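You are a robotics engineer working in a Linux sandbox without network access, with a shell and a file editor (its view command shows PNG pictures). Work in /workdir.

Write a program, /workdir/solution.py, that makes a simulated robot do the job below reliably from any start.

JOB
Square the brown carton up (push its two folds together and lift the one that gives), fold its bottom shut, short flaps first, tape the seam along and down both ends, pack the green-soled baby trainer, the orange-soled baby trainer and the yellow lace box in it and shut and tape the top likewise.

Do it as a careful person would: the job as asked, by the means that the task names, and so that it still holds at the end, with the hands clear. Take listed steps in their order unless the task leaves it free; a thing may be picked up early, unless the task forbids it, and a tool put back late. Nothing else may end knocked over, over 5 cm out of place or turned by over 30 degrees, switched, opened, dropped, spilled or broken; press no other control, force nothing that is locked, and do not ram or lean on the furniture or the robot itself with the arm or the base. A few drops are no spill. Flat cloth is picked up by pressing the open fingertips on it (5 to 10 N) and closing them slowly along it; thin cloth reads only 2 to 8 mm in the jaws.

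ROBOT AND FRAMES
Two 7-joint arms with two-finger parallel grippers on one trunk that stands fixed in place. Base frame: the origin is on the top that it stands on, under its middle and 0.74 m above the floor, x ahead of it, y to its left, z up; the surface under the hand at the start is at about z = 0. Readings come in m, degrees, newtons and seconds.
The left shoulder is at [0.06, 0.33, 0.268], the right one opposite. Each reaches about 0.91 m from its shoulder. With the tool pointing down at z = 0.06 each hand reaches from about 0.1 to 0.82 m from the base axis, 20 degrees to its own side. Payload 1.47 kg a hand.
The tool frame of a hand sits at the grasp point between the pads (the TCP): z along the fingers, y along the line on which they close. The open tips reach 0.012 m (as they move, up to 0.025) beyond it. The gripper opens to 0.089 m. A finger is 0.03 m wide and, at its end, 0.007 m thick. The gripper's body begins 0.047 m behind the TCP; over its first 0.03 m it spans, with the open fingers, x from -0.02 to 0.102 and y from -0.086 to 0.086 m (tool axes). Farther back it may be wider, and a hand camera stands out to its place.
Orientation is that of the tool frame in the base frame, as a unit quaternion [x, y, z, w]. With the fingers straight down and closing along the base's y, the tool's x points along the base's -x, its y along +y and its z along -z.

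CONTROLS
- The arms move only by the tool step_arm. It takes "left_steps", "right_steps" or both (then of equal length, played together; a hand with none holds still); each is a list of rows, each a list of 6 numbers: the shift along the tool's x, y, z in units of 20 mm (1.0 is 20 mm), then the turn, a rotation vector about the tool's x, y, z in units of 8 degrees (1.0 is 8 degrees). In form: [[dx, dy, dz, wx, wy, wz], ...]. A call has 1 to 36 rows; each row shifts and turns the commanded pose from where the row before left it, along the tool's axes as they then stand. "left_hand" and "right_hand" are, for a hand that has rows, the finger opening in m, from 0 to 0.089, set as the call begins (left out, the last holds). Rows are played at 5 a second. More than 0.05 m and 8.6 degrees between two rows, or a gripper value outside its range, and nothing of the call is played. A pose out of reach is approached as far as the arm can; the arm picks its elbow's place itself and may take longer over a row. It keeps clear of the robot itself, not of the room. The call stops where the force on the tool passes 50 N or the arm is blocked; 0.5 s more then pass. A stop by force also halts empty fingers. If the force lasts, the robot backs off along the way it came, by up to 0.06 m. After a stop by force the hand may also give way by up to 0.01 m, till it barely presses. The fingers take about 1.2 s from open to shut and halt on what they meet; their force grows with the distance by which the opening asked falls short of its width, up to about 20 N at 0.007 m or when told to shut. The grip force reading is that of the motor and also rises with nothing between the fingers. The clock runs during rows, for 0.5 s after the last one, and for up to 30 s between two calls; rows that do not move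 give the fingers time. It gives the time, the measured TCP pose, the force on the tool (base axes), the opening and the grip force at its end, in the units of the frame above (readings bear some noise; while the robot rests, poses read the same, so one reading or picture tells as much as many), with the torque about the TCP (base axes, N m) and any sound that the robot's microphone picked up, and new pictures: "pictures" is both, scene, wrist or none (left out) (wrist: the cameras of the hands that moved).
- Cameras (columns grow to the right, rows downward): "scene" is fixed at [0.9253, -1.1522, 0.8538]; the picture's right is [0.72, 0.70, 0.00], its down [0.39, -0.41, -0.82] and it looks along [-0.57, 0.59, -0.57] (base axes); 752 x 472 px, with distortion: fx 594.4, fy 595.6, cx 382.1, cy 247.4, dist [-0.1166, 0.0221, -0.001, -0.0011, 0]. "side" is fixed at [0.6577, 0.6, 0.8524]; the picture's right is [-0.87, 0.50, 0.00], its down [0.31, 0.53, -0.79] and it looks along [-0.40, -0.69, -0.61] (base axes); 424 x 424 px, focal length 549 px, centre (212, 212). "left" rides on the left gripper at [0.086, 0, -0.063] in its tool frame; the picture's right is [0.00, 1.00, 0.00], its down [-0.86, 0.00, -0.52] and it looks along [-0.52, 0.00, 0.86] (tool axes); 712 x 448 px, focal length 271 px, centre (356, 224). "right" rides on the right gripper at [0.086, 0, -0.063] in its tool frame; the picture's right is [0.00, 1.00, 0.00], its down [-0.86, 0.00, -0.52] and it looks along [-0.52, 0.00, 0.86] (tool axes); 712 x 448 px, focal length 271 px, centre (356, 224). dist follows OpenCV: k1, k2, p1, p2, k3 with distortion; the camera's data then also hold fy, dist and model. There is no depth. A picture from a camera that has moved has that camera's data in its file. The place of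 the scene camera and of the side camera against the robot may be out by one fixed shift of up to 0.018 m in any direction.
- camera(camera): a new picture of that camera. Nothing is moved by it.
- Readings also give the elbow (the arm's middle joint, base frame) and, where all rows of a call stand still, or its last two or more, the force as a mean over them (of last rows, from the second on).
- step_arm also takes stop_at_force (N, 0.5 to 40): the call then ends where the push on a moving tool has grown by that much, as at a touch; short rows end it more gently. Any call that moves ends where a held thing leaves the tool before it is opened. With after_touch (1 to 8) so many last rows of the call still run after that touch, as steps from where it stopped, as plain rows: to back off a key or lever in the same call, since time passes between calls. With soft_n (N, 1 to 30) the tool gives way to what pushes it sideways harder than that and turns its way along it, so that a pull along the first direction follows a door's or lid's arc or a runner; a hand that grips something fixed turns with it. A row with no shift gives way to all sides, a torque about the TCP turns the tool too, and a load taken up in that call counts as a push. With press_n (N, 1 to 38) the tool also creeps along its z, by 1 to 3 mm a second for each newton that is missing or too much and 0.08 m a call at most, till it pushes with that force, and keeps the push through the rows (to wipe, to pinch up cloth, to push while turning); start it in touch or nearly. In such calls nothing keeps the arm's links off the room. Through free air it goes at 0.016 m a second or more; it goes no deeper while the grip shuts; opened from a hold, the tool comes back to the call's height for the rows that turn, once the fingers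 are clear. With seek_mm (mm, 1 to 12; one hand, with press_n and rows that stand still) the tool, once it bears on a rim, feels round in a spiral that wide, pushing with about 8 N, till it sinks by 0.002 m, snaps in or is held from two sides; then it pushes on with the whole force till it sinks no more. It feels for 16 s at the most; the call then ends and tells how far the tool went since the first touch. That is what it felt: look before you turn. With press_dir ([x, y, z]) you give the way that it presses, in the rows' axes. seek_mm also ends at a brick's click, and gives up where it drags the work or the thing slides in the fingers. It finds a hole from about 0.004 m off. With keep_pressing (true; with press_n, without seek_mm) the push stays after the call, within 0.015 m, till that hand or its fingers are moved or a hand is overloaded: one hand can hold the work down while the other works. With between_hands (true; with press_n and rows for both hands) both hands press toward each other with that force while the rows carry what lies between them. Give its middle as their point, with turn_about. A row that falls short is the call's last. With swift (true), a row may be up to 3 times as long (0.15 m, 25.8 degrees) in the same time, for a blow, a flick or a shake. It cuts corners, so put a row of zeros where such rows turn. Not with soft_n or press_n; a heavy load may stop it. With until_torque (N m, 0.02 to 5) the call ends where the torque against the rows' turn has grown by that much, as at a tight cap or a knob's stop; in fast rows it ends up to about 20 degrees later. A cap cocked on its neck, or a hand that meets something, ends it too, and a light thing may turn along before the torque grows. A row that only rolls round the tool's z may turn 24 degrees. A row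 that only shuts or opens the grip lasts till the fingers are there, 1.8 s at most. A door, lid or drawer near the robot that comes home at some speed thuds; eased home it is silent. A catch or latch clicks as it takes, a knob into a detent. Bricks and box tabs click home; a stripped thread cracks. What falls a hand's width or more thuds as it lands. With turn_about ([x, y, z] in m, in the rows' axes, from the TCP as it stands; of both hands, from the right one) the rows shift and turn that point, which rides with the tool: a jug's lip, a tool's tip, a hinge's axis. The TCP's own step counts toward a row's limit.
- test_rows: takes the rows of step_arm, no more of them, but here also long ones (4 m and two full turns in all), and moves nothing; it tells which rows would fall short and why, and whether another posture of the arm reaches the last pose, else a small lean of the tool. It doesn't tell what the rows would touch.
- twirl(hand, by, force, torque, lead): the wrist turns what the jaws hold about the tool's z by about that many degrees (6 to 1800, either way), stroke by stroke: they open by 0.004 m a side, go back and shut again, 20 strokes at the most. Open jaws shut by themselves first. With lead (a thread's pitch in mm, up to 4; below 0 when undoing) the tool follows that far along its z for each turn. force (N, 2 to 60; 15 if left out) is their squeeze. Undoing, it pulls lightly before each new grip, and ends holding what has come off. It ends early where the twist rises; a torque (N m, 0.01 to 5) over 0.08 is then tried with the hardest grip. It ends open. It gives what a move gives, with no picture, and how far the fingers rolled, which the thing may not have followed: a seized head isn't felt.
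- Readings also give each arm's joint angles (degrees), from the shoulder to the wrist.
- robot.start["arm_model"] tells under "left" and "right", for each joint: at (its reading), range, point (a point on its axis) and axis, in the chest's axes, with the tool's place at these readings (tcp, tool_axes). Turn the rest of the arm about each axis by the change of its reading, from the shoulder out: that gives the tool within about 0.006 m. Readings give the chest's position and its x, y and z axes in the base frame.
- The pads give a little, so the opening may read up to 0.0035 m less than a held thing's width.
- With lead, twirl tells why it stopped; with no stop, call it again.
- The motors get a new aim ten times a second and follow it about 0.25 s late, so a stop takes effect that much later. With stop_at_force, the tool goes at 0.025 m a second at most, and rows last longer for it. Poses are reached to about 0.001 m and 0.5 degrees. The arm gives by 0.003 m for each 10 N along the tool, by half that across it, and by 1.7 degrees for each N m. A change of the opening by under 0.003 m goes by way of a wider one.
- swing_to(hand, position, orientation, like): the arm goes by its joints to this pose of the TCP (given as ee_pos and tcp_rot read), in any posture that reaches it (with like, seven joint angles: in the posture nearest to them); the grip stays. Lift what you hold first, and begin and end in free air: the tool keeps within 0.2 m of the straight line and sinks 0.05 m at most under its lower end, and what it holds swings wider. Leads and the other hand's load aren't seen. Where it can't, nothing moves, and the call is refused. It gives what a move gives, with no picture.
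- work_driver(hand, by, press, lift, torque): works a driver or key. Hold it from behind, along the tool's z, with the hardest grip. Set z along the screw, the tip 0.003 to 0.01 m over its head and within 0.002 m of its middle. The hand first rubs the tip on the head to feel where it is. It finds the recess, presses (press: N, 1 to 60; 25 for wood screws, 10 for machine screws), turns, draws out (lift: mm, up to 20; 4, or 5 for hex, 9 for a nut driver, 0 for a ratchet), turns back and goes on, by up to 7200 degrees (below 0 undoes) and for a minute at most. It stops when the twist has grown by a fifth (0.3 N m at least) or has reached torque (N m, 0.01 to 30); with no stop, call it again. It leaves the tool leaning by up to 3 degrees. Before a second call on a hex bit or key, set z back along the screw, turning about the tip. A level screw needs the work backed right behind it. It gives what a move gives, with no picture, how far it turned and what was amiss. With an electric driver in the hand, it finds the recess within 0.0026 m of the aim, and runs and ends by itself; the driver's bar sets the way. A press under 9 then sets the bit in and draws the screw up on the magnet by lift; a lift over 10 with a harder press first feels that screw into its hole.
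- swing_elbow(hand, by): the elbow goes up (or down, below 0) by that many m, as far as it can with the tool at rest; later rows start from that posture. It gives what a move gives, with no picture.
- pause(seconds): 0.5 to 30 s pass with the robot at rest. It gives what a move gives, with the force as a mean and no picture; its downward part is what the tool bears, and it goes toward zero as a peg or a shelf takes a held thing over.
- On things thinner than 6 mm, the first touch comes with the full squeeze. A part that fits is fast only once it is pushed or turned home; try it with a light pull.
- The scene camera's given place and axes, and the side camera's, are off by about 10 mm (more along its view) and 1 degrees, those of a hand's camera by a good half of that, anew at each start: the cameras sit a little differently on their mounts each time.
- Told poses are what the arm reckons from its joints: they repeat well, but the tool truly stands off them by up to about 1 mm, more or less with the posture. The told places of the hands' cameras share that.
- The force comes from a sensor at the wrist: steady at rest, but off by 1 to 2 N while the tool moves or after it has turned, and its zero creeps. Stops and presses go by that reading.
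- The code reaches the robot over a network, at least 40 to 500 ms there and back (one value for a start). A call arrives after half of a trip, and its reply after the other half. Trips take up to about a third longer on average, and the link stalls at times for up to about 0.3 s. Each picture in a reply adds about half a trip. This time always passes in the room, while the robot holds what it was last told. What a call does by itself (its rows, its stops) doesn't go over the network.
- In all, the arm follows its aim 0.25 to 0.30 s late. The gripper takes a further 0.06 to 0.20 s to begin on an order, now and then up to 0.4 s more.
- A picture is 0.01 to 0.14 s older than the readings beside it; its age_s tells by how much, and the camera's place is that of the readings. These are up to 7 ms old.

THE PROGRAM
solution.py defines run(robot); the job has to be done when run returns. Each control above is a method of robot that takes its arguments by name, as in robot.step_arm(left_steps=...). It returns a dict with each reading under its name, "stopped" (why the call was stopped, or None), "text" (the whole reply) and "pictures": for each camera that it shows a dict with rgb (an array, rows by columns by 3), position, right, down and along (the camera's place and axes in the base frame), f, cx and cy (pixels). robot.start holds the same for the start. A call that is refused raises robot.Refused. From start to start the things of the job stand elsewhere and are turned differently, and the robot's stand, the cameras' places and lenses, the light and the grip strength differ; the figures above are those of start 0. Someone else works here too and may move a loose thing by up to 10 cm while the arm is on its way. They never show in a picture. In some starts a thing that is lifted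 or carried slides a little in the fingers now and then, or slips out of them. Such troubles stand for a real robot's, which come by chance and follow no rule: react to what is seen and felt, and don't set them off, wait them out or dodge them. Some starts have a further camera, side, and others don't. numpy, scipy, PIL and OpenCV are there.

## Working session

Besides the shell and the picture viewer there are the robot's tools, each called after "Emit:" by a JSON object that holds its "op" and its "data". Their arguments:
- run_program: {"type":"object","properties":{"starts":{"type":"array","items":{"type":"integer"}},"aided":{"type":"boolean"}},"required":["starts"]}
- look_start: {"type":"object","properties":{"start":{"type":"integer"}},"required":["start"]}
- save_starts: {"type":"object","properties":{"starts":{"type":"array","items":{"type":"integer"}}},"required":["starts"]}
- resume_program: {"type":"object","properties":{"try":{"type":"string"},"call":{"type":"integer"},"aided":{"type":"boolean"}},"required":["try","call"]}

Start 0 reads:
time: 0.0
left_ee_pos: [0.3891, -0.0396, 0.3438]
left_tcp_rot: [0.002, 1.0, 0.0, 0.0]
left_ft_force: [0.0, 0.0, 0.0]
left_torque: [0.0, 0.0, 0.0]
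left_width: 0.0889
left_finger_force: 0.1
left_joint angles: [43.0, 3.3, 5.5, 94.1, -0.3, 82.7, -131.6]
left_elbow: [0.1068, 0.2792, 0.558]
right_ee_pos: [0.0678, -0.7308, 0.3516]
right_tcp_rot: [0.001, 1.0, 0.0, 0.0]
right_ft_force: [0.0, 0.0, 0.0]
right_torque: [0.0, 0.0, 0.0]
right_width: 0.0889
right_finger_force: 0.0
right_joint angles: [-86.4, -15.0, -2.1, 112.2, -0.6, 82.7, 91.7]
right_elbow: [0.0559, -0.3051, 0.565]
chest position: [0.0001, 0.0, 0.268]
chest axes: [[1.0, -0.0002, 0.0], [0.0002, 1.0, 0.0], [0.0, 0.0, 1.0]]
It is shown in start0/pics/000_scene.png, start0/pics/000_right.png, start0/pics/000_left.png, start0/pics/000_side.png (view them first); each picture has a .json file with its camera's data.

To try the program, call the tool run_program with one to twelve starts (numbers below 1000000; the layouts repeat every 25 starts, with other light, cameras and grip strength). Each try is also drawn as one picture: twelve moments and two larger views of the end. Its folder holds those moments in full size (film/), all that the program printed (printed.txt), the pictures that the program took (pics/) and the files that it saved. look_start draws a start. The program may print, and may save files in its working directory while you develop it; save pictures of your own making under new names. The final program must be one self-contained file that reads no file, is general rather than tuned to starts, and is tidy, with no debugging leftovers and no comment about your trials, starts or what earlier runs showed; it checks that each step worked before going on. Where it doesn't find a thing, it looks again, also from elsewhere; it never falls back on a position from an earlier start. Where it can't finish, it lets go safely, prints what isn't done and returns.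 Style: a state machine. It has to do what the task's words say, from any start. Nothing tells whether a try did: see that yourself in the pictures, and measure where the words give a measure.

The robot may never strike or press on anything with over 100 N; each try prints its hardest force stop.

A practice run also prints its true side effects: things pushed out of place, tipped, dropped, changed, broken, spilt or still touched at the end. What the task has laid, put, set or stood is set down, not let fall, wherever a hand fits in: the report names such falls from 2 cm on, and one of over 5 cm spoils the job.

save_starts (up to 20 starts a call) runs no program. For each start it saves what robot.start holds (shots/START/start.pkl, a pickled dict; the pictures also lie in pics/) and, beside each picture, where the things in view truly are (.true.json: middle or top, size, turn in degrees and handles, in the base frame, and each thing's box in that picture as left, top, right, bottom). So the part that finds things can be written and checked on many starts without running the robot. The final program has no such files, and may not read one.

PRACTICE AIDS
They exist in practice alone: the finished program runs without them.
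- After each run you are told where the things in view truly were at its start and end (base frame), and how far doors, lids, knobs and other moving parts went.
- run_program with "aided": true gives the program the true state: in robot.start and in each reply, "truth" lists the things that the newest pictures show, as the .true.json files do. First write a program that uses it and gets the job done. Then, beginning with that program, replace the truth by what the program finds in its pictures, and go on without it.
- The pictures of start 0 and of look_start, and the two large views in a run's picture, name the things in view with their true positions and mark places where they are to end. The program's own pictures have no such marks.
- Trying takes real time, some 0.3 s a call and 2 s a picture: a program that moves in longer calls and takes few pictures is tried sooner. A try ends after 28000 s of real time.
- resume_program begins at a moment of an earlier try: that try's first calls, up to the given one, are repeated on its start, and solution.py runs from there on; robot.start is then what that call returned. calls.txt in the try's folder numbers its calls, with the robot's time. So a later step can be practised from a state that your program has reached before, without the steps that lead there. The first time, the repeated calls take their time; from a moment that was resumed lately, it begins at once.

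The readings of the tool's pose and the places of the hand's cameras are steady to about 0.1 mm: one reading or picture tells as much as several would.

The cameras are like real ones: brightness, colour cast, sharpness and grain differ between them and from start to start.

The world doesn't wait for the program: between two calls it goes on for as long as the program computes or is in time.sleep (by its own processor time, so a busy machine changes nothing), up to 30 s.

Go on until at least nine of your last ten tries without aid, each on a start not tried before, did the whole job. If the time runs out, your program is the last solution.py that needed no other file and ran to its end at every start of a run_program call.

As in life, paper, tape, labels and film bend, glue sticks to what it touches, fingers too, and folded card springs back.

```bash
cd /workdir && ls -laR . | head -50 && nproc && free -g && for f in start0/pics/*.json; do echo $f; cat $f; echo; done
```

```text
.:
total 16
drwxr-xr-x  4 agent agent 4096 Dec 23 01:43 .
drwxr-xr-x 22 root  root  4096 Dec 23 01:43 ..
drwxr-xr-x  2 agent agent 4096 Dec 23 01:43 pics
drwxr-xr-x  3 agent agent 4096 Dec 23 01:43 start0

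./pics:
total 8
drwxr-xr-x 2 agent agent 4096 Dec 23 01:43 .
drwxr-xr-x 4 agent agent 4096 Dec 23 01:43 ..

./start0:
total 12
drwxr-xr-x 3 agent agent 4096 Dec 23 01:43 .
drwxr-xr-x 4 agent agent 4096 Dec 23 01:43 ..
drwxr-xr-x 2 agent agent 4096 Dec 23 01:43 pics

./start0/pics:
total 1620
drwxr-xr-x 2 agent agent   4096 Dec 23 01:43 .
drwxr-xr-x 3 agent agent   4096 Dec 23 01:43 ..
-rw-r--r-- 1 agent agent    198 Jan  1  1970 000_left.json
-rw-r--r-- 1 agent agent 319648 Jan  1  1970 000_left.png
-rw-r--r-- 1 agent agent    197 Jan  1  1970 000_right.json
-rw-r--r-- 1 agent agent 441220 Jan  1  1970 000_right.png
-rw-r--r-- 1 agent agent    276 Jan  1  1970 000_scene.json
-rw-r--r-- 1 agent agent 550129 Jan  1  1970 000_scene.png
-rw-r--r-- 1 agent agent    193 Jan  1  1970 000_side.json
-rw-r--r-- 1 agent agent 313400 Jan  1  1970 000_side.png
2
               total        used        free      shared  buff/cache   available
Mem:               3           0           3           0           0           3
Swap:              0           0           0
start0/pics/000_left.json
{"position": [0.3029, -0.0396, 0.4078], "right": [0.0023, 1.0, -0.0013], "down": [0.8559, -0.0012, 0.5172], "along": [0.5172, -0.0023, -0.8558], "f": 271.2, "cx": 356.0, "cy": 224.0, "age_s": 0.075}
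start0/pics/000_right.json
{"position": [-0.0181, -0.7306, 0.414], "right": [0.0007, 1.0, -0.0018], "down": [0.8555, 0.0003, 0.5178], "along": [0.5178, -0.0018, -0.8555], "f": 271.2, "cx": 356.0, "cy": 224.0, "age_s": 0.096}
start0/pics/000_scene.json
{"position": [0.9253, -1.1522, 0.8538], "right": [0.7174, 0.6966, 0.0], "down": [0.3943, -0.4061, -0.8244], "along": [-0.5743, 0.5914, -0.566], "f": 594.4, "cx": 382.1, "cy": 247.4, "fy": 595.6, "dist": [-0.1166, 0.0221, -0.001, -0.0011, 0], "model": "radial", "age_s": 0.097}
start0/pics/000_side.json
{"position": [0.6577, 0.6, 0.8524], "right": [-0.8657, 0.5006, 0.0], "down": [0.3053, 0.528, -0.7925], "along": [-0.3967, -0.686, -0.6099], "f": 549.1, "cx": 212.0, "cy": 212.0, "age_s": 0.102}
```

View /workdir/start0/pics/000_scene.png

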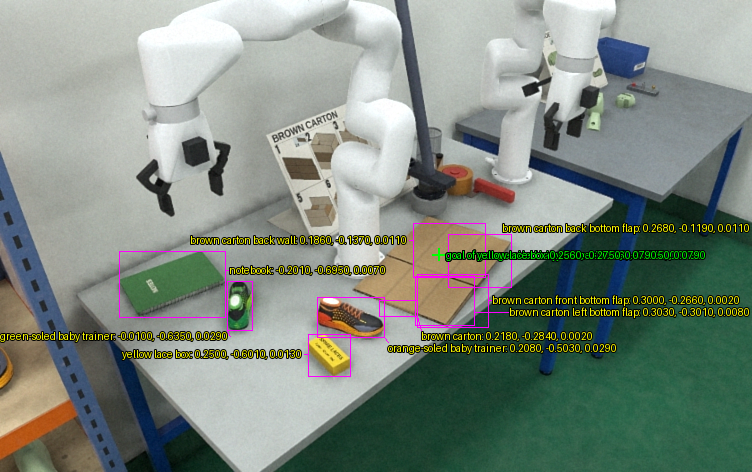

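View /workdir/start0/pics/000_right.png

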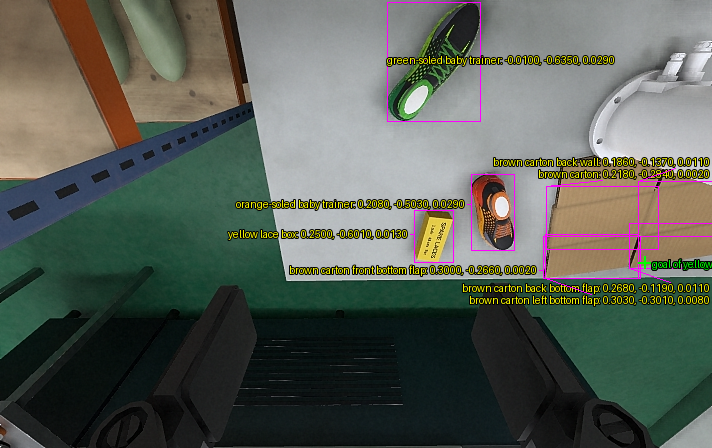

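View /workdir/start0/pics/000_left.png

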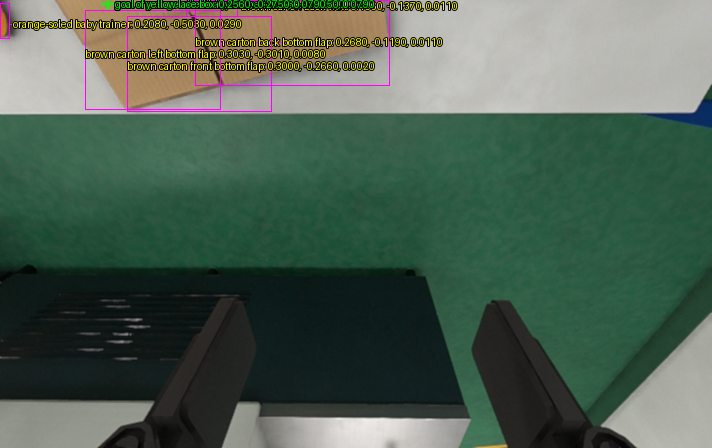

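View /workdir/start0/pics/000_side.png

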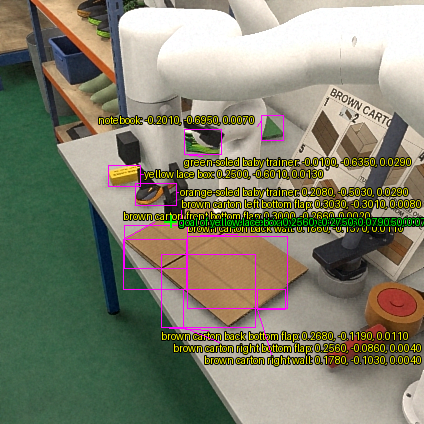

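Emit:
{"op": "save_starts", "data": {"starts": [0,1,2,3,4,5,6,7,8,9,10,11,12,13,14,15,16,17,18,19]}}

```text
shots/0: start.pkl, pics/000_scene.true.json, pics/000_right.true.json, pics/000_left.true.json, pics/000_side.true.json
shots/1: start.pkl, pics/000_scene.true.json, pics/000_right.true.json, pics/000_left.true.json, pics/000_side.true.json
shots/2: start.pkl, pics/000_scene.true.json, pics/000_right.true.json, pics/000_left.true.json, pics/000_side.true.json
shots/3: start.pkl, pics/000_scene.true.json, pics/000_right.true.json, pics/000_left.true.json, pics/000_side.true.json
shots/4: start.pkl, pics/000_scene.true.json, pics/000_right.true.json, pics/000_left.true.json, pics/000_side.true.json
shots/5: start.pkl, pics/000_scene.true.json, pics/000_right.true.json, pics/000_left.true.json, pics/000_side.true.json
shots/6: start.pkl, pics/000_scene.true.json, pics/000_right.true.json, pics/000_left.true.json, pics/000_side.true.json
shots/7: start.pkl, pics/000_scene.true.json, pics/000_right.true.json, pics/000_left.true.json, pics/000_side.true.json
shots/8: start.pkl, pics/000_scene.true.json, pics/000_right.true.json, pics/000_left.true.json, pics/000_side.true.json
shots/9: start.pkl, pics/000_scene.true.json, pics/000_right.true.json, pics/000_left.true.json, pics/000_side.true.json
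shots/10: start.pkl, pics/000_scene.true.json, pics/000_right.true.json, pics/000_left.true.json, pics/000_side.true.json
shots/11: start.pkl, pics/000_scene.true.json, pics/000_right.true.json, pics/000_left.true.json, pics/000_side.true.json
shots/12: start.pkl, pics/000_scene.true.json, pics/000_right.true.json, pics/000_left.true.json, pics/000_side.true.json
shots/13: start.pkl, pics/000_scene.true.json, pics/000_right.true.json, pics/000_left.true.json, pics/000_side.true.json
shots/14: start.pkl, pics/000_scene.true.json, pics/000_right.true.json, pics/000_left.true.json, pics/000_side.true.json
shots/15: start.pkl, pics/000_scene.true.json, pics/000_right.true.json, pics/000_left.true.json, pics/000_side.true.json
shots/16: start.pkl, pics/000_scene.true.json, pics/000_right.true.json, pics/000_left.true.json, pics/000_side.true.json
shots/17: start.pkl, pics/000_scene.true.json, pics/000_right.true.json, pics/000_left.true.json, pics/000_side.true.json
shots/18: start.pkl, pics/000_scene.true.json, pics/000_right.true.json, pics/000_left.true.json, pics/000_side.true.json
shots/19: start.pkl, pics/000_scene.true.json, pics/000_right.true.json, pics/000_left.true.json, pics/000_side.true.json
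```

```bash
cd /workdir && ls shots/0 shots/0/pics && cat shots/0/pics/000_scene.true.json; echo; cat shots/0/pics/000_side.true.json; echo; python3 -c "
import pickle
s=pickle.load(open('shots/0/start.pkl','rb'))
for k,v in s.items():
    if k=='pictures':
        for c,p in v.items():
            print(c,{a:(b if a!='rgb' else b.shape) for a,b in p.items()})
    else: print(k,':',v)
"; python3 -V; pip list 2>/dev/null
```

```text
shots/0:
pics
start.pkl

shots/0/pics:
000_left.json
000_left.png
000_left.true.json
000_right.json
000_right.png
000_right.true.json
000_scene.json
000_scene.png
000_scene.true.json
000_side.json
000_side.png
000_side.true.json
{"time_s": 0.0, "things": [{"name": "brown carton", "centre": [0.218, -0.284, 0.002], "size": [0.22, 0.091, 0.004], "yaw": 102.0, "tilt": 0, "foot_top_z": [0.0, 0.004], "box": [379, 300, 417, 316]}, {"name": "green-soled baby trainer", "centre": [-0.01, -0.635, 0.029], "size": [0.053, 0.148, 0.058], "yaw": 52.0, "tilt": 0, "foot_top_z": [0.0, 0.058], "box": [227, 281, 252, 330]}, {"name": "brown carton inside", "top": [0.256, -0.275, 0.079], "size": [0.208, 0.138], "yaw": 102.0}, {"name": "orange-soled baby trainer", "centre": [0.208, -0.503, 0.029], "size": [0.053, 0.148, 0.058], "yaw": -66.0, "tilt": 0, "foot_top_z": [0.0, 0.058], "box": [317, 297, 384, 337]}, {"name": "yellow lace box", "centre": [0.25, -0.601, 0.013], "size": [0.09, 0.04, 0.026], "yaw": -8.0, "tilt": 0, "foot_top_z": [0.0, 0.026], "box": [308, 334, 350, 376]}, {"name": "brown carton back bottom flap", "centre": [0.268, -0.119, 0.011], "handles": [[0.289, -0.078, 0.011]], "moves": "turns", "axis": [-0.21, 0.98, 0.0], "pivot": [0.23, -0.127, 0.011], "now": 0.0, "shut_open": [90.0, 0.0], "box": [448, 234, 511, 287]}, {"name": "brown carton right bottom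 flap", "centre": [0.256, -0.086, 0.004], "handles": [[0.291, -0.103, 0.004]], "moves": "turns", "axis": [0.21, -0.98, -0.03], "pivot": [0.219, -0.094, 0.004], "now": -0.0, "shut_open": [90.0, 0.0]}, {"name": "brown carton back wall", "centre": [0.186, -0.137, 0.011], "moves": "turns", "axis": [0.98, 0.21, 0.0], "pivot": [0.162, -0.03, 0.009], "now": 178.0, "shut_open": [90.0, 0.0], "box": [413, 223, 485, 277]}, {"name": "brown carton right wall", "centre": [0.178, -0.103, 0.004], "moves": "turns", "axis": [0.98, 0.21, 0.0], "pivot": [0.194, -0.176, 0.004], "now": 2.0, "shut_open": [90.0, 0.0]}, {"name": "brown carton front bottom flap", "centre": [0.3, -0.266, 0.002], "handles": [[0.336, -0.294, 0.002]], "moves": "turns", "axis": [0.21, -0.98, 0.0], "pivot": [0.262, -0.274, 0.002], "now": 0.0, "shut_open": [90.0, 0.0], "box": [417, 274, 488, 327]}, {"name": "brown carton left bottom flap", "centre": [0.303, -0.301, 0.008], "handles": [[0.327, -0.271, 0.009]], "moves": "turns", "axis": [-0.21, 0.98, 0.03], "pivot": [0.266, -0.309, 0.008], "now": 0.0, "shut_open": [90.0, 0.0], "box": [415, 276, 474, 325]}, {"name": "notebook", "centre": [-0.201, -0.695, 0.007], "size": [0.155, 0.21, 0.013], "yaw": 170.0, "tilt": 0, "foot_top_z": [0.0, 0.013], "box": [119, 251, 225, 317]}]}
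{"time_s": 0.0, "things": [{"name": "brown carton", "centre": [0.218, -0.284, 0.002], "size": [0.22, 0.091, 0.004], "yaw": 102.0, "tilt": 0, "foot_top_z": [0.0, 0.004]}, {"name": "green-soled baby trainer", "centre": [-0.01, -0.635, 0.029], "size": [0.053, 0.148, 0.058], "yaw": 52.0, "tilt": 0, "foot_top_z": [0.0, 0.058], "box": [184, 129, 221, 154]}, {"name": "brown carton inside", "top": [0.256, -0.275, 0.079], "size": [0.208, 0.138], "yaw": 102.0}, {"name": "orange-soled baby trainer", "centre": [0.208, -0.503, 0.029], "size": [0.053, 0.148, 0.058], "yaw": -66.0, "tilt": 0, "foot_top_z": [0.0, 0.058], "box": [135, 183, 176, 205]}, {"name": "yellow lace box", "centre": [0.25, -0.601, 0.013], "size": [0.09, 0.04, 0.026], "yaw": -8.0, "tilt": 0, "foot_top_z": [0.0, 0.026], "box": [108, 165, 140, 186]}, {"name": "brown carton back bottom flap", "centre": [0.268, -0.119, 0.011], "handles": [[0.289, -0.078, 0.011]], "moves": "turns", "axis": [-0.21, 0.98, 0.0], "pivot": [0.23, -0.127, 0.011], "now": 0.0, "shut_open": [90.0, 0.0], "box": [161, 254, 255, 327]}, {"name": "brown carton right bottom flap", "centre": [0.256, -0.086, 0.004], "handles": [[0.291, -0.103, 0.004]], "moves": "turns", "axis": [0.21, -0.98, -0.03], "pivot": [0.219, -0.094, 0.004], "now": -0.0, "shut_open": [90.0, 0.0], "box": [183, 289, 255, 327]}, {"name": "brown carton back wall", "centre": [0.186, -0.137, 0.011], "moves": "turns", "axis": [0.98, 0.21, 0.0], "pivot": [0.162, -0.03, 0.009], "now": 178.0, "shut_open": [90.0, 0.0], "box": [187, 236, 287, 308]}, {"name": "brown carton right wall", "centre": [0.178, -0.103, 0.004], "moves": "turns", "axis": [0.98, 0.21, 0.0], "pivot": [0.194, -0.176, 0.004], "now": 2.0, "shut_open": [90.0, 0.0], "box": [257, 289, 285, 309]}, {"name": "brown carton front bottom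 flap", "centre": [0.3, -0.266, 0.002], "handles": [[0.336, -0.294, 0.002]], "moves": "turns", "axis": [0.21, -0.98, 0.0], "pivot": [0.262, -0.274, 0.002], "now": 0.0, "shut_open": [90.0, 0.0], "box": [123, 239, 186, 289]}, {"name": "brown carton left bottom flap", "centre": [0.303, -0.301, 0.008], "handles": [[0.327, -0.271, 0.009]], "moves": "turns", "axis": [-0.21, 0.98, 0.03], "pivot": [0.266, -0.309, 0.008], "now": 0.0, "shut_open": [90.0, 0.0], "box": [124, 225, 187, 268]}, {"name": "notebook", "centre": [-0.201, -0.695, 0.007], "size": [0.155, 0.21, 0.013], "yaw": 170.0, "tilt": 0, "foot_top_z": [0.0, 0.013], "box": [261, 115, 283, 140]}]}
stopped : None
text : time: 0.0
left_ee_pos: [0.3891, -0.0396, 0.3438]
left_tcp_rot: [0.002, 1.0, 0.0, 0.0]
left_ft_force: [0.0, 0.0, 0.0]
left_torque: [0.0, 0.0, 0.0]
left_width: 0.0889
left_finger_force: 0.1
left_joint angles: [43.0, 3.3, 5.5, 94.1, -0.3, 82.7, -131.6]
left_elbow: [0.1068, 0.2792, 0.558]
right_ee_pos: [0.0678, -0.7308, 0.3516]
right_tcp_rot: [0.001, 1.0, 0.0, 0.0]
right_ft_force: [0.0, 0.0, 0.0]
right_torque: [0.0, 0.0, 0.0]
right_width: 0.0889
right_finger_force: 0.0
right_joint angles: [-86.4, -15.0, -2.1, 112.2, -0.6, 82.7, 91.7]
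right_elbow: [0.0559, -0.3051, 0.565]
chest position: [0.0001, 0.0, 0.268]
chest axes: [[1.0, -0.0002, 0.0], [0.0002, 1.0, 0.0], [0.0, 0.0, 1.0]]
time : 0.0
left_ee_pos : [0.3891, -0.0396, 0.3438]
left_tcp_rot : [0.002, 1.0, 0.0, 0.0]
left_ft_force : [0.0, 0.0, 0.0]
left_torque : [0.0, 0.0, 0.0]
left_width : 0.0889
left_finger_force : 0.1
left_joint angles : [43.0, 3.3, 5.5, 94.1, -0.3, 82.7, -131.6]
left_elbow : [0.1068, 0.2792, 0.558]
right_ee_pos : [0.0678, -0.7308, 0.3516]
right_tcp_rot : [0.001, 1.0, 0.0, 0.0]
right_ft_force : [0.0, 0.0, 0.0]
right_torque : [0.0, 0.0, 0.0]
right_width : 0.0889
right_finger_force : 0.0
right_joint angles : [-86.4, -15.0, -2.1, 112.2, -0.6, 82.7, 91.7]
right_elbow : [0.0559, -0.3051, 0.565]
chest position : [0.0001, 0.0, 0.268]
chest axes : [[1.0, -0.0002, 0.0], [0.0002, 1.0, 0.0], [0.0, 0.0, 1.0]]
scene {'position': array([ 0.9253, -1.1522,  0.8538]), 'right': array([0.7174, 0.6966, 0.    ]), 'down': array([ 0.3943, -0.4061, -0.8244]), 'along': array([-0.5743,  0.5914, -0.566 ]), 'f': 594.4, 'cx': 382.1, 'cy': 247.4, 'fy': 595.6, 'dist': array([-0.1166,  0.0221, -0.001 , -0.0011,  0.    ]), 'model': 'radial', 'age_s': 0.097, 'rgb': (472, 752, 3)}
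right {'position': array([-0.0181, -0.7306,  0.414 ]), 'right': array([ 7.0e-04,  1.0e+00, -1.8e-03]), 'down': array([8.555e-01, 3.000e-04, 5.178e-01]), 'along': array([ 0.5178, -0.0018, -0.8555]), 'f': 271.2, 'cx': 356.0, 'cy': 224.0, 'age_s': 0.096, 'rgb': (448, 712, 3)}
left {'position': array([ 0.3029, -0.0396,  0.4078]), 'right': array([ 0.0023,  1.    , -0.0013]), 'down': array([ 0.8559, -0.0012,  0.5172]), 'along': array([ 0.5172, -0.0023, -0.8558]), 'f': 271.2, 'cx': 356.0, 'cy': 224.0, 'age_s': 0.075, 'rgb': (448, 712, 3)}
side {'position': array([0.6577, 0.6   , 0.8524]), 'right': array([-0.8657,  0.5006,  0.    ]), 'down': array([ 0.3053,  0.528 , -0.7925]), 'along': array([-0.3967, -0.686 , -0.6099]), 'f': 549.1, 'cx': 212.0, 'cy': 212.0, 'age_s': 0.102, 'rgb': (424, 424, 3)}
arm_model : {'left': {'at': [43.04, 3.31, 5.45, 94.06, -0.28, 82.65, -131.62], 'range': [[-175.0, 175.0], [-116.0, 118.0], [-175.0, 175.0], [-3.0, 181.0], [-175.0, 175.0], [-95.0, 178.0], [-175.0, 175.0]], 'point': [[0.06, 0.33, 0.0], [0.06, 0.33, 0.0], [0.0724, 0.3184, 0.2925], [0.1071, 0.2792, 0.2895], [0.339, 0.0176, 0.3225], [0.339, 0.0176, 0.3225], [0.3893, -0.0394, 0.2255]], 'axis': [[0.0, 0.0, -1.0], [0.6825, 0.7309, 0.0], [-0.0422, 0.0394, -0.9983], [0.7487, 0.6629, -0.0055], [-0.6569, 0.743, 0.128], [0.7492, 0.6624, -0.0007], [0.0006, 0.0003, 1.0]], 'slides': [False, False, False, False, False, False, False], 'tcp': [0.3892, -0.0395, 0.0757], 'tool_axes': [[-1.0, 0.0025, 0.0006], [0.0025, 1.0, -0.0003], [-0.0006, -0.0003, -1.0]]}, 'right': {'at': [-86.4, -15.0, -2.1, 112.22, -0.56, 82.73, 91.7], 'range': [[-175.0, 175.0], [-116.0, 118.0], [-175.0, 175.0], [-3.0, 181.0], [-175.0, 175.0], [-95.0, 178.0], [-175.0, 175.0]], 'point': [[0.06, -0.33, 0.0], [0.06, -0.33, 0.0], [0.0552,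 -0.2543, 0.2831], [0.0565, -0.305, 0.2966], [0.0658, -0.6544, 0.3304], [0.0658, -0.6544, 0.3304], [0.0679, -0.7305, 0.2334]], 'axis': [[0.0, 0.0, 1.0], [0.998, 0.0628, 0.0], [-0.0162, 0.2582, 0.9659], [0.9996, 0.0274, 0.0095], [0.0284, -0.9916, -0.1259], [0.9996, 0.0287, -0.0002], [-0.0002, -0.0006, -1.0]], 'slides': [False, False, False, False, False, False, False], 'tcp': [0.0679, -0.7306, 0.0836], 'tool_axes': [[-1.0, 0.001, 0.0002], [0.001, 1.0, -0.0006], [-0.0002, -0.0006, -1.0]]}}
Python 3.13.15
```

View /workdir/shots/0/pics/000_scene.png

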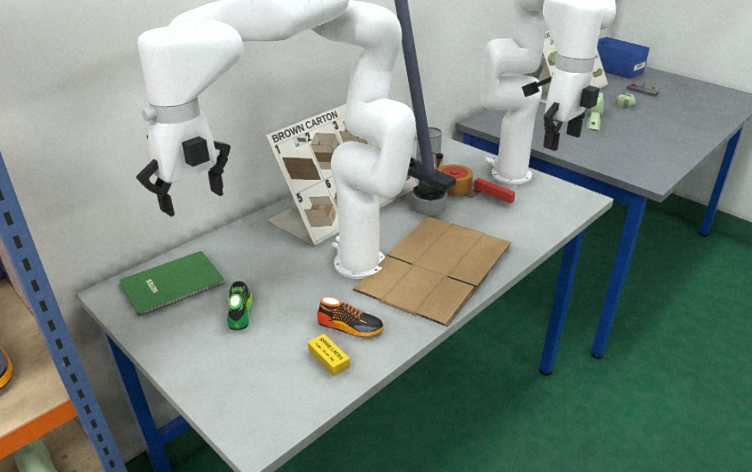

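```bash
cd /workdir && mkdir -p tmp && cat > mont.py <<'E'
import sys, cv2, numpy as np
def mont(files, cols, out, scale=1.0, label=True):
    ims=[]
    for f in files:
        im=cv2.imread(f)
        if scale!=1: im=cv2.resize(im,None,fx=scale,fy=scale,interpolation=cv2.INTER_AREA if scale<1 else cv2.INTER_CUBIC)
        if label: cv2.putText(im,'/'.join(f.split('/')[-3:])[-40:],(3,14),0,0.45,(0,255,255),1)
        ims.append(im)
    h=max(i.shape[0] for i in ims); w=max(i.shape[1] for i in ims)
    rows=(len(ims)+cols-1)//cols
    M=np.zeros((rows*h,cols*w,3),np.uint8)
    for k,i in enumerate(ims):
        M[k//cols*h:k//cols*h+i.shape[0],k%cols*w:k%cols*w+i.shape[1]]=i
    cv2.imwrite(out,M)
if __name__=='__main__':
    mont(sys.argv[4:],int(sys.argv[2]),sys.argv[1],float(sys.argv[3]))
E
python3 mont.py tmp/m.png 3 0.8 shots/{1,2,3,4,5,6,7,8,9}/pics/000_scene.png
python3 - <<'E'
import json,glob,pickle
for s in range(20):
    th={}
    for f in glob.glob(f'shots/{s}/pics/*.true.json'):
        for t in json.load(open(f))['things']: th[t['name']]=t
    st=pickle.load(open(f'shots/{s}/start.pkl','rb'))
    print(s, st['left_ee_pos'], st['right_ee_pos'], st['chest position'], list(st['pictures']))
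    for n,t in th.items():
        if 'flap' in n or 'wall' in n: continue
        print('    ',n,t.get('centre',t.get('top')),t.get('size'),t.get('yaw'), t.get('handles',''))
E
```

```text
0 [0.3891, -0.0396, 0.3438] [0.0678, -0.7308, 0.3516] [0.0001, 0.0, 0.268] ['scene', 'right', 'left', 'side']
     brown carton [0.218, -0.284, 0.002] [0.22, 0.091, 0.004] 102.0 
     green-soled baby trainer [-0.01, -0.635, 0.029] [0.053, 0.148, 0.058] 52.0 
     brown carton inside [0.256, -0.275, 0.079] [0.208, 0.138] 102.0 
     orange-soled baby trainer [0.208, -0.503, 0.029] [0.053, 0.148, 0.058] -66.0 
     yellow lace box [0.25, -0.601, 0.013] [0.09, 0.04, 0.026] -8.0 
     notebook [-0.201, -0.695, 0.007] [0.155, 0.21, 0.013] 170.0 
1 [0.3967, 0.238, 0.303] [0.3804, -0.0944, 0.3193] [0.0002, -0.0, 0.268] ['scene', 'right', 'left', 'side']
     brown carton [0.126, -0.095, 0.002] [0.22, 0.091, 0.004] -90.0 
     green-soled baby trainer [0.217, 0.288, 0.029] [0.053, 0.148, 0.058] 122.0 
     brown carton inside [0.086, -0.095, 0.079] [0.208, 0.138] -90.0 
     orange-soled baby trainer [0.227, 0.104, 0.029] [0.053, 0.148, 0.058] 63.0 
     yellow lace box [0.1, 0.083, 0.013] [0.09, 0.04, 0.026] -81.0 
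     leaflet [0.485, -0.17, 0.133] [0.42, 0.193, 0.265] -90.0 
     notebook [0.501, 0.295, 0.007] [0.155, 0.21, 0.013] -10.0 
2 [0.4392, 0.1454, 0.2771] [0.3515, -0.1728, 0.342] [-0.0, 0.0, 0.268] ['scene', 'right', 'left', 'side']
     brown carton [0.188, -0.124, 0.002] [0.22, 0.091, 0.004] -101.0 
     green-soled baby trainer [0.209, 0.188, 0.029] [0.053, 0.148, 0.058] -75.0 
     brown carton inside [0.149, -0.117, 0.079] [0.208, 0.138] -101.0 
     orange-soled baby trainer [0.213, 0.08, 0.029] [0.053, 0.148, 0.058] -89.0 
     yellow lace box [0.021, 0.21, 0.013] [0.09, 0.04, 0.026] 4.0 
     leaflet [0.464, -0.18, 0.133] [0.42, 0.193, 0.265] -79.0 
     notebook [0.501, 0.295, 0.007] [0.155, 0.21, 0.013] -10.0 
3 [0.4355, 0.3413, 0.2438] [0.5045, -0.1058, 0.2633] [-0.0, -0.0, 0.268] ['scene', 'right', 'left', 'side']
     green-soled baby trainer [0.179, 0.233, 0.029] [0.053, 0.148, 0.058] -94.0 
     brown carton inside [0.086, -0.095, 0.079] [0.208, 0.138] -90.0 
     orange-soled baby trainer [0.146, 0.099, 0.029] [0.053, 0.148, 0.058] -170.0 
     yellow lace box [0.022, 0.17, 0.013] [0.09, 0.04, 0.026] 8.0 
     leaflet [0.485, -0.17, 0.133] [0.42, 0.193, 0.265] -90.0 
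     notebook [0.501, 0.295, 0.007] [0.155, 0.21, 0.013] -10.0 
4 [0.4216, 0.2502, 0.2607] [0.428, -0.176, 0.2712] [0.0001, 0.0001, 0.268] ['scene', 'right', 'left', 'side']
     brown carton [0.154, -0.104, 0.002] [0.22, 0.091, 0.004] -99.0 
     green-soled baby trainer [0.187, 0.161, 0.029] [0.053, 0.148, 0.058] -84.0 
     brown carton inside [0.115, -0.098, 0.079] [0.208, 0.138] -99.0 
     orange-soled baby trainer [0.252, 0.065, 0.029] [0.053, 0.148, 0.058] 84.0 
     yellow lace box [0.024, 0.221, 0.013] [0.09, 0.04, 0.026] 48.0 
     leaflet [0.477, -0.259, 0.133] [0.42, 0.193, 0.265] -85.0 
     notebook [0.501, 0.295, 0.007] [0.155, 0.21, 0.013] -10.0 
5 [0.3709, 0.1275, 0.3195] [0.3709, -0.1251, 0.3192] [-0.0002, -0.0001, 0.2679] ['scene', 'right', 'left', 'side']
     brown carton [0.2, -0.123, 0.002] [0.22, 0.091, 0.004] -103.0 
     green-soled baby trainer [0.247, 0.282, 0.029] [0.053, 0.148, 0.058] 72.0 
     brown carton inside [0.161, -0.113, 0.079] [0.208, 0.138] -103.0 
     orange-soled baby trainer [0.245, 0.089, 0.029] [0.053, 0.148, 0.058] 127.0 
     yellow lace box [0.05, 0.116, 0.013] [0.09, 0.04, 0.026] 153.0 
     leaflet [0.496, -0.154, 0.133] [0.42, 0.193, 0.265] -97.0 
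     notebook [0.501, 0.295, 0.007] [0.155, 0.21, 0.013] -10.0 
6 [0.4162, 0.4868, 0.2438] [0.5224, 0.025, 0.2738] [-0.0002, 0.0, 0.2679] ['scene', 'right', 'left', 'side']
     green-soled baby trainer [0.171, 0.301, 0.029] [0.053, 0.148, 0.058] 4.0 
     brown carton inside [0.107, -0.088, 0.079] [0.208, 0.138] -72.0 
     orange-soled baby trainer [0.182, 0.148, 0.029] [0.053, 0.148, 0.058] -120.0 
     yellow lace box [0.037, 0.223, 0.013] [0.09, 0.04, 0.026] -134.0 
     leaflet [0.419, -0.164, 0.133] [0.42, 0.193, 0.265] -81.0 
     notebook [0.501, 0.295, 0.007] [0.155, 0.21, 0.013] -10.0 
7 [0.4173, 0.2015, 0.2436] [0.4335, -0.3304, 0.2436] [-0.0, 0.0001, 0.2679] ['scene', 'right', 'left', 'side']
     brown carton [0.226, -0.113, 0.002] [0.22, 0.091, 0.004] -100.0 
     green-soled baby trainer [0.21, 0.31, 0.029] [0.053, 0.148, 0.058] -106.0 
     brown carton inside [0.187, -0.106, 0.079] [0.208, 0.138] -100.0 
     orange-soled baby trainer [0.248, 0.116, 0.029] [0.053, 0.148, 0.058] 115.0 
     yellow lace box [0.065, 0.165, 0.013] [0.09, 0.04, 0.026] 0.0 
     leaflet [0.49, -0.222, 0.133] [0.42, 0.193, 0.265] -91.0 
     notebook [0.501, 0.295, 0.007] [0.155, 0.21, 0.013] -10.0 
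     pen pot [0.501, -0.635, 0.049] [0.08, 0.08, 0.098] -90.0 
     red tape gun [0.164, -0.539, 0.029] [0.307, 0.125, 0.058] 29.0 [[0.091, -0.599, 0.029]]
8 [0.4327, 0.1646, 0.2452] [0.4069, -0.22, 0.2814] [-0.0001, 0.0001, 0.2681] ['scene', 'right', 'left', 'side']
     brown carton [0.126, -0.145, 0.002] [0.22, 0.091, 0.004] -90.0 
     green-soled baby trainer [0.273, 0.218, 0.029] [0.053, 0.148, 0.058] 112.0 
     brown carton inside [0.086, -0.145, 0.079] [0.208, 0.138] -90.0 
     orange-soled baby trainer [0.141, 0.178, 0.029] [0.053, 0.148, 0.058] 8.0 
     yellow lace box [0.048, 0.157, 0.013] [0.09, 0.04, 0.026] -70.0 
     leaflet [0.485, -0.22, 0.133] [0.42, 0.193, 0.265] -90.0 
     notebook [0.501, 0.245, 0.007] [0.155, 0.21, 0.013] -10.0 
9 [0.4387, 0.3053, 0.2802] [0.4809, -0.1193, 0.2648] [0.0, -0.0001, 0.268] ['scene', 'right', 'left', 'side']
     brown carton [0.239, -0.058, 0.002] [0.22, 0.091, 0.004] -88.0 
     green-soled baby trainer [0.224, 0.294, 0.029] [0.053, 0.148, 0.058] -66.0 
     brown carton inside [0.199, -0.059, 0.079] [0.208, 0.138] -88.0 
     orange-soled baby trainer [0.247, 0.154, 0.029] [0.053, 0.148, 0.058] 67.0 
     yellow lace box [0.06, 0.138, 0.013] [0.09, 0.04, 0.026] -124.0 
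     leaflet [0.474, -0.144, 0.133] [0.42, 0.193, 0.265] -93.0 
     notebook [0.501, 0.295, 0.007] [0.155, 0.21, 0.013] -10.0 
10 [0.3374, 0.1992, 0.3425] [0.447, -0.1195, 0.2674] [-0.0001, 0.0002, 0.268] ['scene', 'right', 'left', 'side']
     brown carton [0.126, -0.095, 0.002] [0.22, 0.091, 0.004] -90.0 
     green-soled baby trainer [0.217, 0.262, 0.029] [0.053, 0.148, 0.058] 62.0 
     brown carton inside [0.086, -0.095, 0.079] [0.208, 0.138] -90.0 
     orange-soled baby trainer [0.234, 0.115, 0.029] [0.053, 0.148, 0.058] 87.0 
     yellow lace box [0.059, 0.221, 0.013] [0.09, 0.04, 0.026] -113.0 
     leaflet [0.485, -0.17, 0.133] [0.42, 0.193, 0.265] -90.0 
     notebook [0.501, 0.295, 0.007] [0.155, 0.21, 0.013] -10.0 
11 [0.5482, 0.0416, 0.279] [0.4085, -0.4404, 0.35] [0.0001, 0.0, 0.268] ['scene', 'right', 'left', 'side']
     brown carton [0.217, -0.229, 0.002] [0.22, 0.091, 0.004] -87.0 
     green-soled baby trainer [0.22, 0.189, 0.029] [0.053, 0.148, 0.058] -11.0 
     brown carton inside [0.177, -0.231, 0.079] [0.208, 0.138] -87.0 
     orange-soled baby trainer [0.158, -0.027, 0.029] [0.053, 0.148, 0.058] -89.0 
     yellow lace box [0.109, 0.213, 0.013] [0.09, 0.04, 0.026] -54.0 
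     notebook [0.501, 0.195, 0.007] [0.155, 0.21, 0.013] -10.0 
     leaflet [0.44, -0.206, 0.133] [0.42, 0.193, 0.265] -88.0 
     red tape gun [0.14, -0.569, 0.029] [0.307, 0.125, 0.058] -1.0 [[0.046, -0.585, 0.029]]
     pen pot [0.501, -0.735, 0.049] [0.08, 0.08, 0.098] -90.0 
12 [0.3943, 0.2421, 0.3283] [0.3748, -0.1151, 0.3002] [-0.0001, -0.0002, 0.2679] ['scene', 'right', 'left', 'side']
     brown carton [0.167, -0.11, 0.002] [0.22, 0.091, 0.004] -85.0 
     green-soled baby trainer [0.155, 0.219, 0.029] [0.053, 0.148, 0.058] -4.0 
     brown carton inside [0.128, -0.114, 0.079] [0.208, 0.138] -85.0 
     orange-soled baby trainer [0.248, 0.164, 0.029] [0.053, 0.148, 0.058] -164.0 
     yellow lace box [0.022, 0.162, 0.013] [0.09, 0.04, 0.026] -124.0 
     leaflet [0.434, -0.106, 0.133] [0.42, 0.193, 0.265] -95.0 
     notebook [0.501, 0.295, 0.007] [0.155, 0.21, 0.013] -10.0 
13 [0.3868, 0.0618, 0.2874] [0.3893, -0.3329, 0.2883] [-0.0001, 0.0001, 0.268] ['scene', 'right', 'left', 'side']
     brown carton [0.181, -0.176, 0.002] [0.22, 0.091, 0.004] -77.0 
     green-soled baby trainer [0.29, 0.07, 0.029] [0.053, 0.148, 0.058] -172.0 
     brown carton inside [0.142, -0.185, 0.079] [0.208, 0.138] -77.0 
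     orange-soled baby trainer [0.251, 0.193, 0.029] [0.053, 0.148, 0.058] 89.0 
     yellow lace box [0.117, 0.047, 0.013] [0.09, 0.04, 0.026] -179.0 
     leaflet [0.482, -0.192, 0.133] [0.42, 0.193, 0.265] -90.0 
     notebook [0.501, 0.195, 0.007] [0.155, 0.21, 0.013] -10.0 
     red tape gun [0.263, -0.641, 0.029] [0.307, 0.125, 0.058] 3.0 [[0.171, -0.664, 0.029]]
14 [0.3707, 0.2774, 0.3329] [0.3771, -0.1062, 0.347] [0.0, -0.0002, 0.2681] ['scene', 'right', 'left', 'side']
     brown carton [0.126, -0.095, 0.002] [0.22, 0.091, 0.004] -90.0 
     green-soled baby trainer [0.251, 0.258, 0.029] [0.053, 0.148, 0.058] -171.0 
     brown carton inside [0.086, -0.095, 0.079] [0.208, 0.138] -90.0 
     orange-soled baby trainer [0.206, 0.11, 0.029] [0.053, 0.148, 0.058] -86.0 
     yellow lace box [0.071, 0.173, 0.013] [0.09, 0.04, 0.026] -46.0 
     leaflet [0.485, -0.17, 0.133] [0.42, 0.193, 0.265] -90.0 
     notebook [0.501, 0.295, 0.007] [0.155, 0.21, 0.013] -10.0 
15 [0.4254, 0.1822, 0.2558] [0.3628, -0.146, 0.3462] [0.0, 0.0001, 0.2681] ['scene', 'right', 'left', 'side']
     brown carton [0.155, -0.128, 0.002] [0.22, 0.091, 0.004] -122.0 
     green-soled baby trainer [0.275, 0.224, 0.029] [0.053, 0.148, 0.058] -73.0 
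     brown carton inside [0.121, -0.107, 0.079] [0.208, 0.138] -122.0 
     orange-soled baby trainer [0.239, 0.074, 0.029] [0.053, 0.148, 0.058] 75.0 
     yellow lace box [0.077, 0.146, 0.013] [0.09, 0.04, 0.026] -162.0 
     notebook [0.501, 0.295, 0.007] [0.155, 0.21, 0.013] -10.0 
     leaflet [0.508, -0.22, 0.133] [0.42, 0.193, 0.265] -88.0 
16 [0.4912, 0.3365, 0.2477] [0.3781, -0.1002, 0.3465] [-0.0, -0.0001, 0.2679] ['scene', 'right', 'left', 'side']
     brown carton [0.126, -0.095, 0.002] [0.22, 0.091, 0.004] -90.0 
     green-soled baby trainer [0.206, 0.308, 0.029] [0.053, 0.148, 0.058] 2.0 
     brown carton inside [0.086, -0.095, 0.079] [0.208, 0.138] -90.0 
     orange-soled baby trainer [0.206, 0.11, 0.029] [0.053, 0.148, 0.058] -86.0 
     yellow lace box [-0.001, 0.17, 0.013] [0.09, 0.04, 0.026] 175.0 
     notebook [0.501, 0.295, 0.007] [0.155, 0.21, 0.013] -10.0 
     leaflet [0.485, -0.17, 0.133] [0.42, 0.193, 0.265] -90.0 
17 [0.3891, -0.0456, 0.3309] [0.0674, -0.7304, 0.3284] [-0.0001, -0.0002, 0.2679] ['scene', 'right', 'left', 'side']
     brown carton [0.242, -0.302, 0.002] [0.22, 0.091, 0.004] 89.0 
     green-soled baby trainer [0.102, -0.622, 0.029] [0.053, 0.148, 0.058] 142.0 
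     brown carton inside [0.281, -0.303, 0.079] [0.208, 0.138] 89.0 
     orange-soled baby trainer [0.056, -0.485, 0.029] [0.053, 0.148, 0.058] 88.0 
     yellow lace box [0.289, -0.59, 0.013] [0.09, 0.04, 0.026] -23.0 
     notebook [-0.201, -0.695, 0.007] [0.155, 0.21, 0.013] 170.0 
18 [0.4603, -0.0401, 0.221] [0.3861, -0.5207, 0.3472] [-0.0, -0.0, 0.2681] ['scene', 'right', 'left', 'side']
     brown carton [0.18, -0.201, 0.002] [0.22, 0.091, 0.004] -95.0 
     green-soled baby trainer [0.204, 0.16, 0.029] [0.053, 0.148, 0.058] -74.0 
     brown carton inside [0.14, -0.198, 0.079] [0.208, 0.138] -95.0 
     orange-soled baby trainer [0.15, -0.013, 0.029] [0.053, 0.148, 0.058] 103.0 
     yellow lace box [0.061, 0.132, 0.013] [0.09, 0.04, 0.026] 169.0 
     leaflet [0.46, -0.304, 0.133] [0.42, 0.193, 0.265] -96.0 
     notebook [0.501, 0.195, 0.007] [0.155, 0.21, 0.013] -10.0 
     pen pot [0.501, -0.735, 0.049] [0.08, 0.08, 0.098] -90.0 
     red tape gun [0.135, -0.555, 0.029] [0.307, 0.125, 0.058] -2.0 [[0.041, -0.569, 0.029]]
19 [0.3736, 0.2727, 0.3514] [0.3713, -0.1243, 0.3044] [-0.0001, 0.0002, 0.2681] ['scene', 'right', 'left', 'side']
     brown carton [0.126, -0.095, 0.002] [0.22, 0.091, 0.004] -90.0 
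     green-soled baby trainer [0.237, 0.273, 0.029] [0.053, 0.148, 0.058] -18.0 
     brown carton inside [0.086, -0.095, 0.079] [0.208, 0.138] -90.0 
     orange-soled baby trainer [0.26, 0.075, 0.029] [0.053, 0.148, 0.058] 71.0 
     yellow lace box [0.097, 0.188, 0.013] [0.09, 0.04, 0.026] 2.0 
     leaflet [0.485, -0.17, 0.133] [0.42, 0.193, 0.265] -90.0 
     notebook [0.501, 0.295, 0.007] [0.155, 0.21, 0.013] -10.0 
```

View /workdir/tmp/m.png

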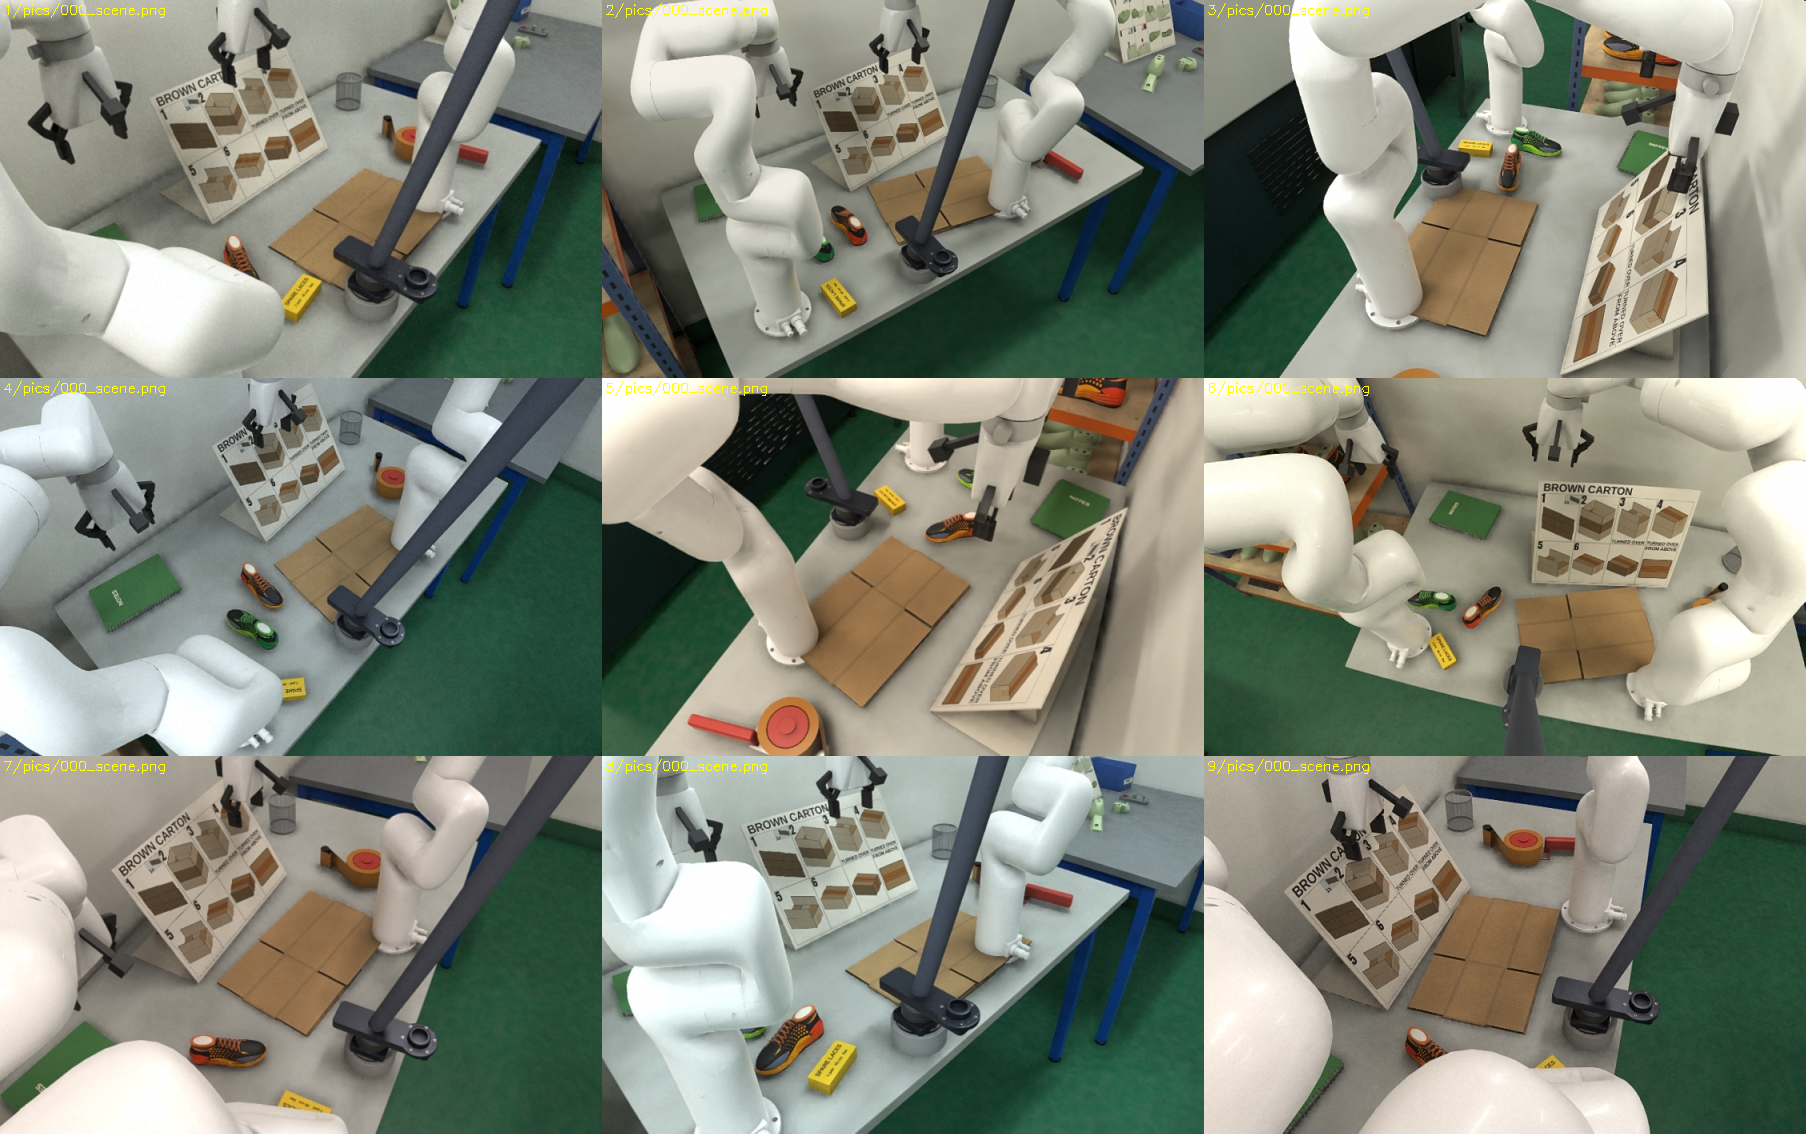

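Emit:
{"op": "save_starts", "data": {"starts": [20,21,22,23,24,25,26,27,28,29]}}

```text
shots/20: start.pkl, pics/000_scene.true.json, pics/000_right.true.json, pics/000_left.true.json, pics/000_side.true.json
shots/21: start.pkl, pics/000_scene.true.json, pics/000_right.true.json, pics/000_left.true.json, pics/000_side.true.json
shots/22: start.pkl, pics/000_scene.true.json, pics/000_right.true.json, pics/000_left.true.json, pics/000_side.true.json
shots/23: start.pkl, pics/000_scene.true.json, pics/000_right.true.json, pics/000_left.true.json, pics/000_side.true.json
shots/24: start.pkl, pics/000_scene.true.json, pics/000_right.true.json, pics/000_left.true.json, pics/000_side.true.json
shots/25: start.pkl, pics/000_scene.true.json, pics/000_right.true.json, pics/000_left.true.json, pics/000_side.true.json
shots/26: start.pkl, pics/000_scene.true.json, pics/000_right.true.json, pics/000_left.true.json, pics/000_side.true.json
shots/27: start.pkl, pics/000_scene.true.json, pics/000_right.true.json, pics/000_left.true.json, pics/000_side.true.json
shots/28: start.pkl, pics/000_scene.true.json, pics/000_right.true.json, pics/000_left.true.json, pics/000_side.true.json
shots/29: start.pkl, pics/000_scene.true.json, pics/000_right.true.json, pics/000_left.true.json, pics/000_side.true.json
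```

```bash
cd /workdir && python3 mont.py tmp/m.png 3 0.8 shots/{10,11,12,13,14,15,16,17,18}/pics/000_scene.png; python3 mont.py tmp/m2.png 3 0.8 shots/{1,2,3,4,5,6,7,8,9}/pics/000_right.png
```

```text
(no output)
```

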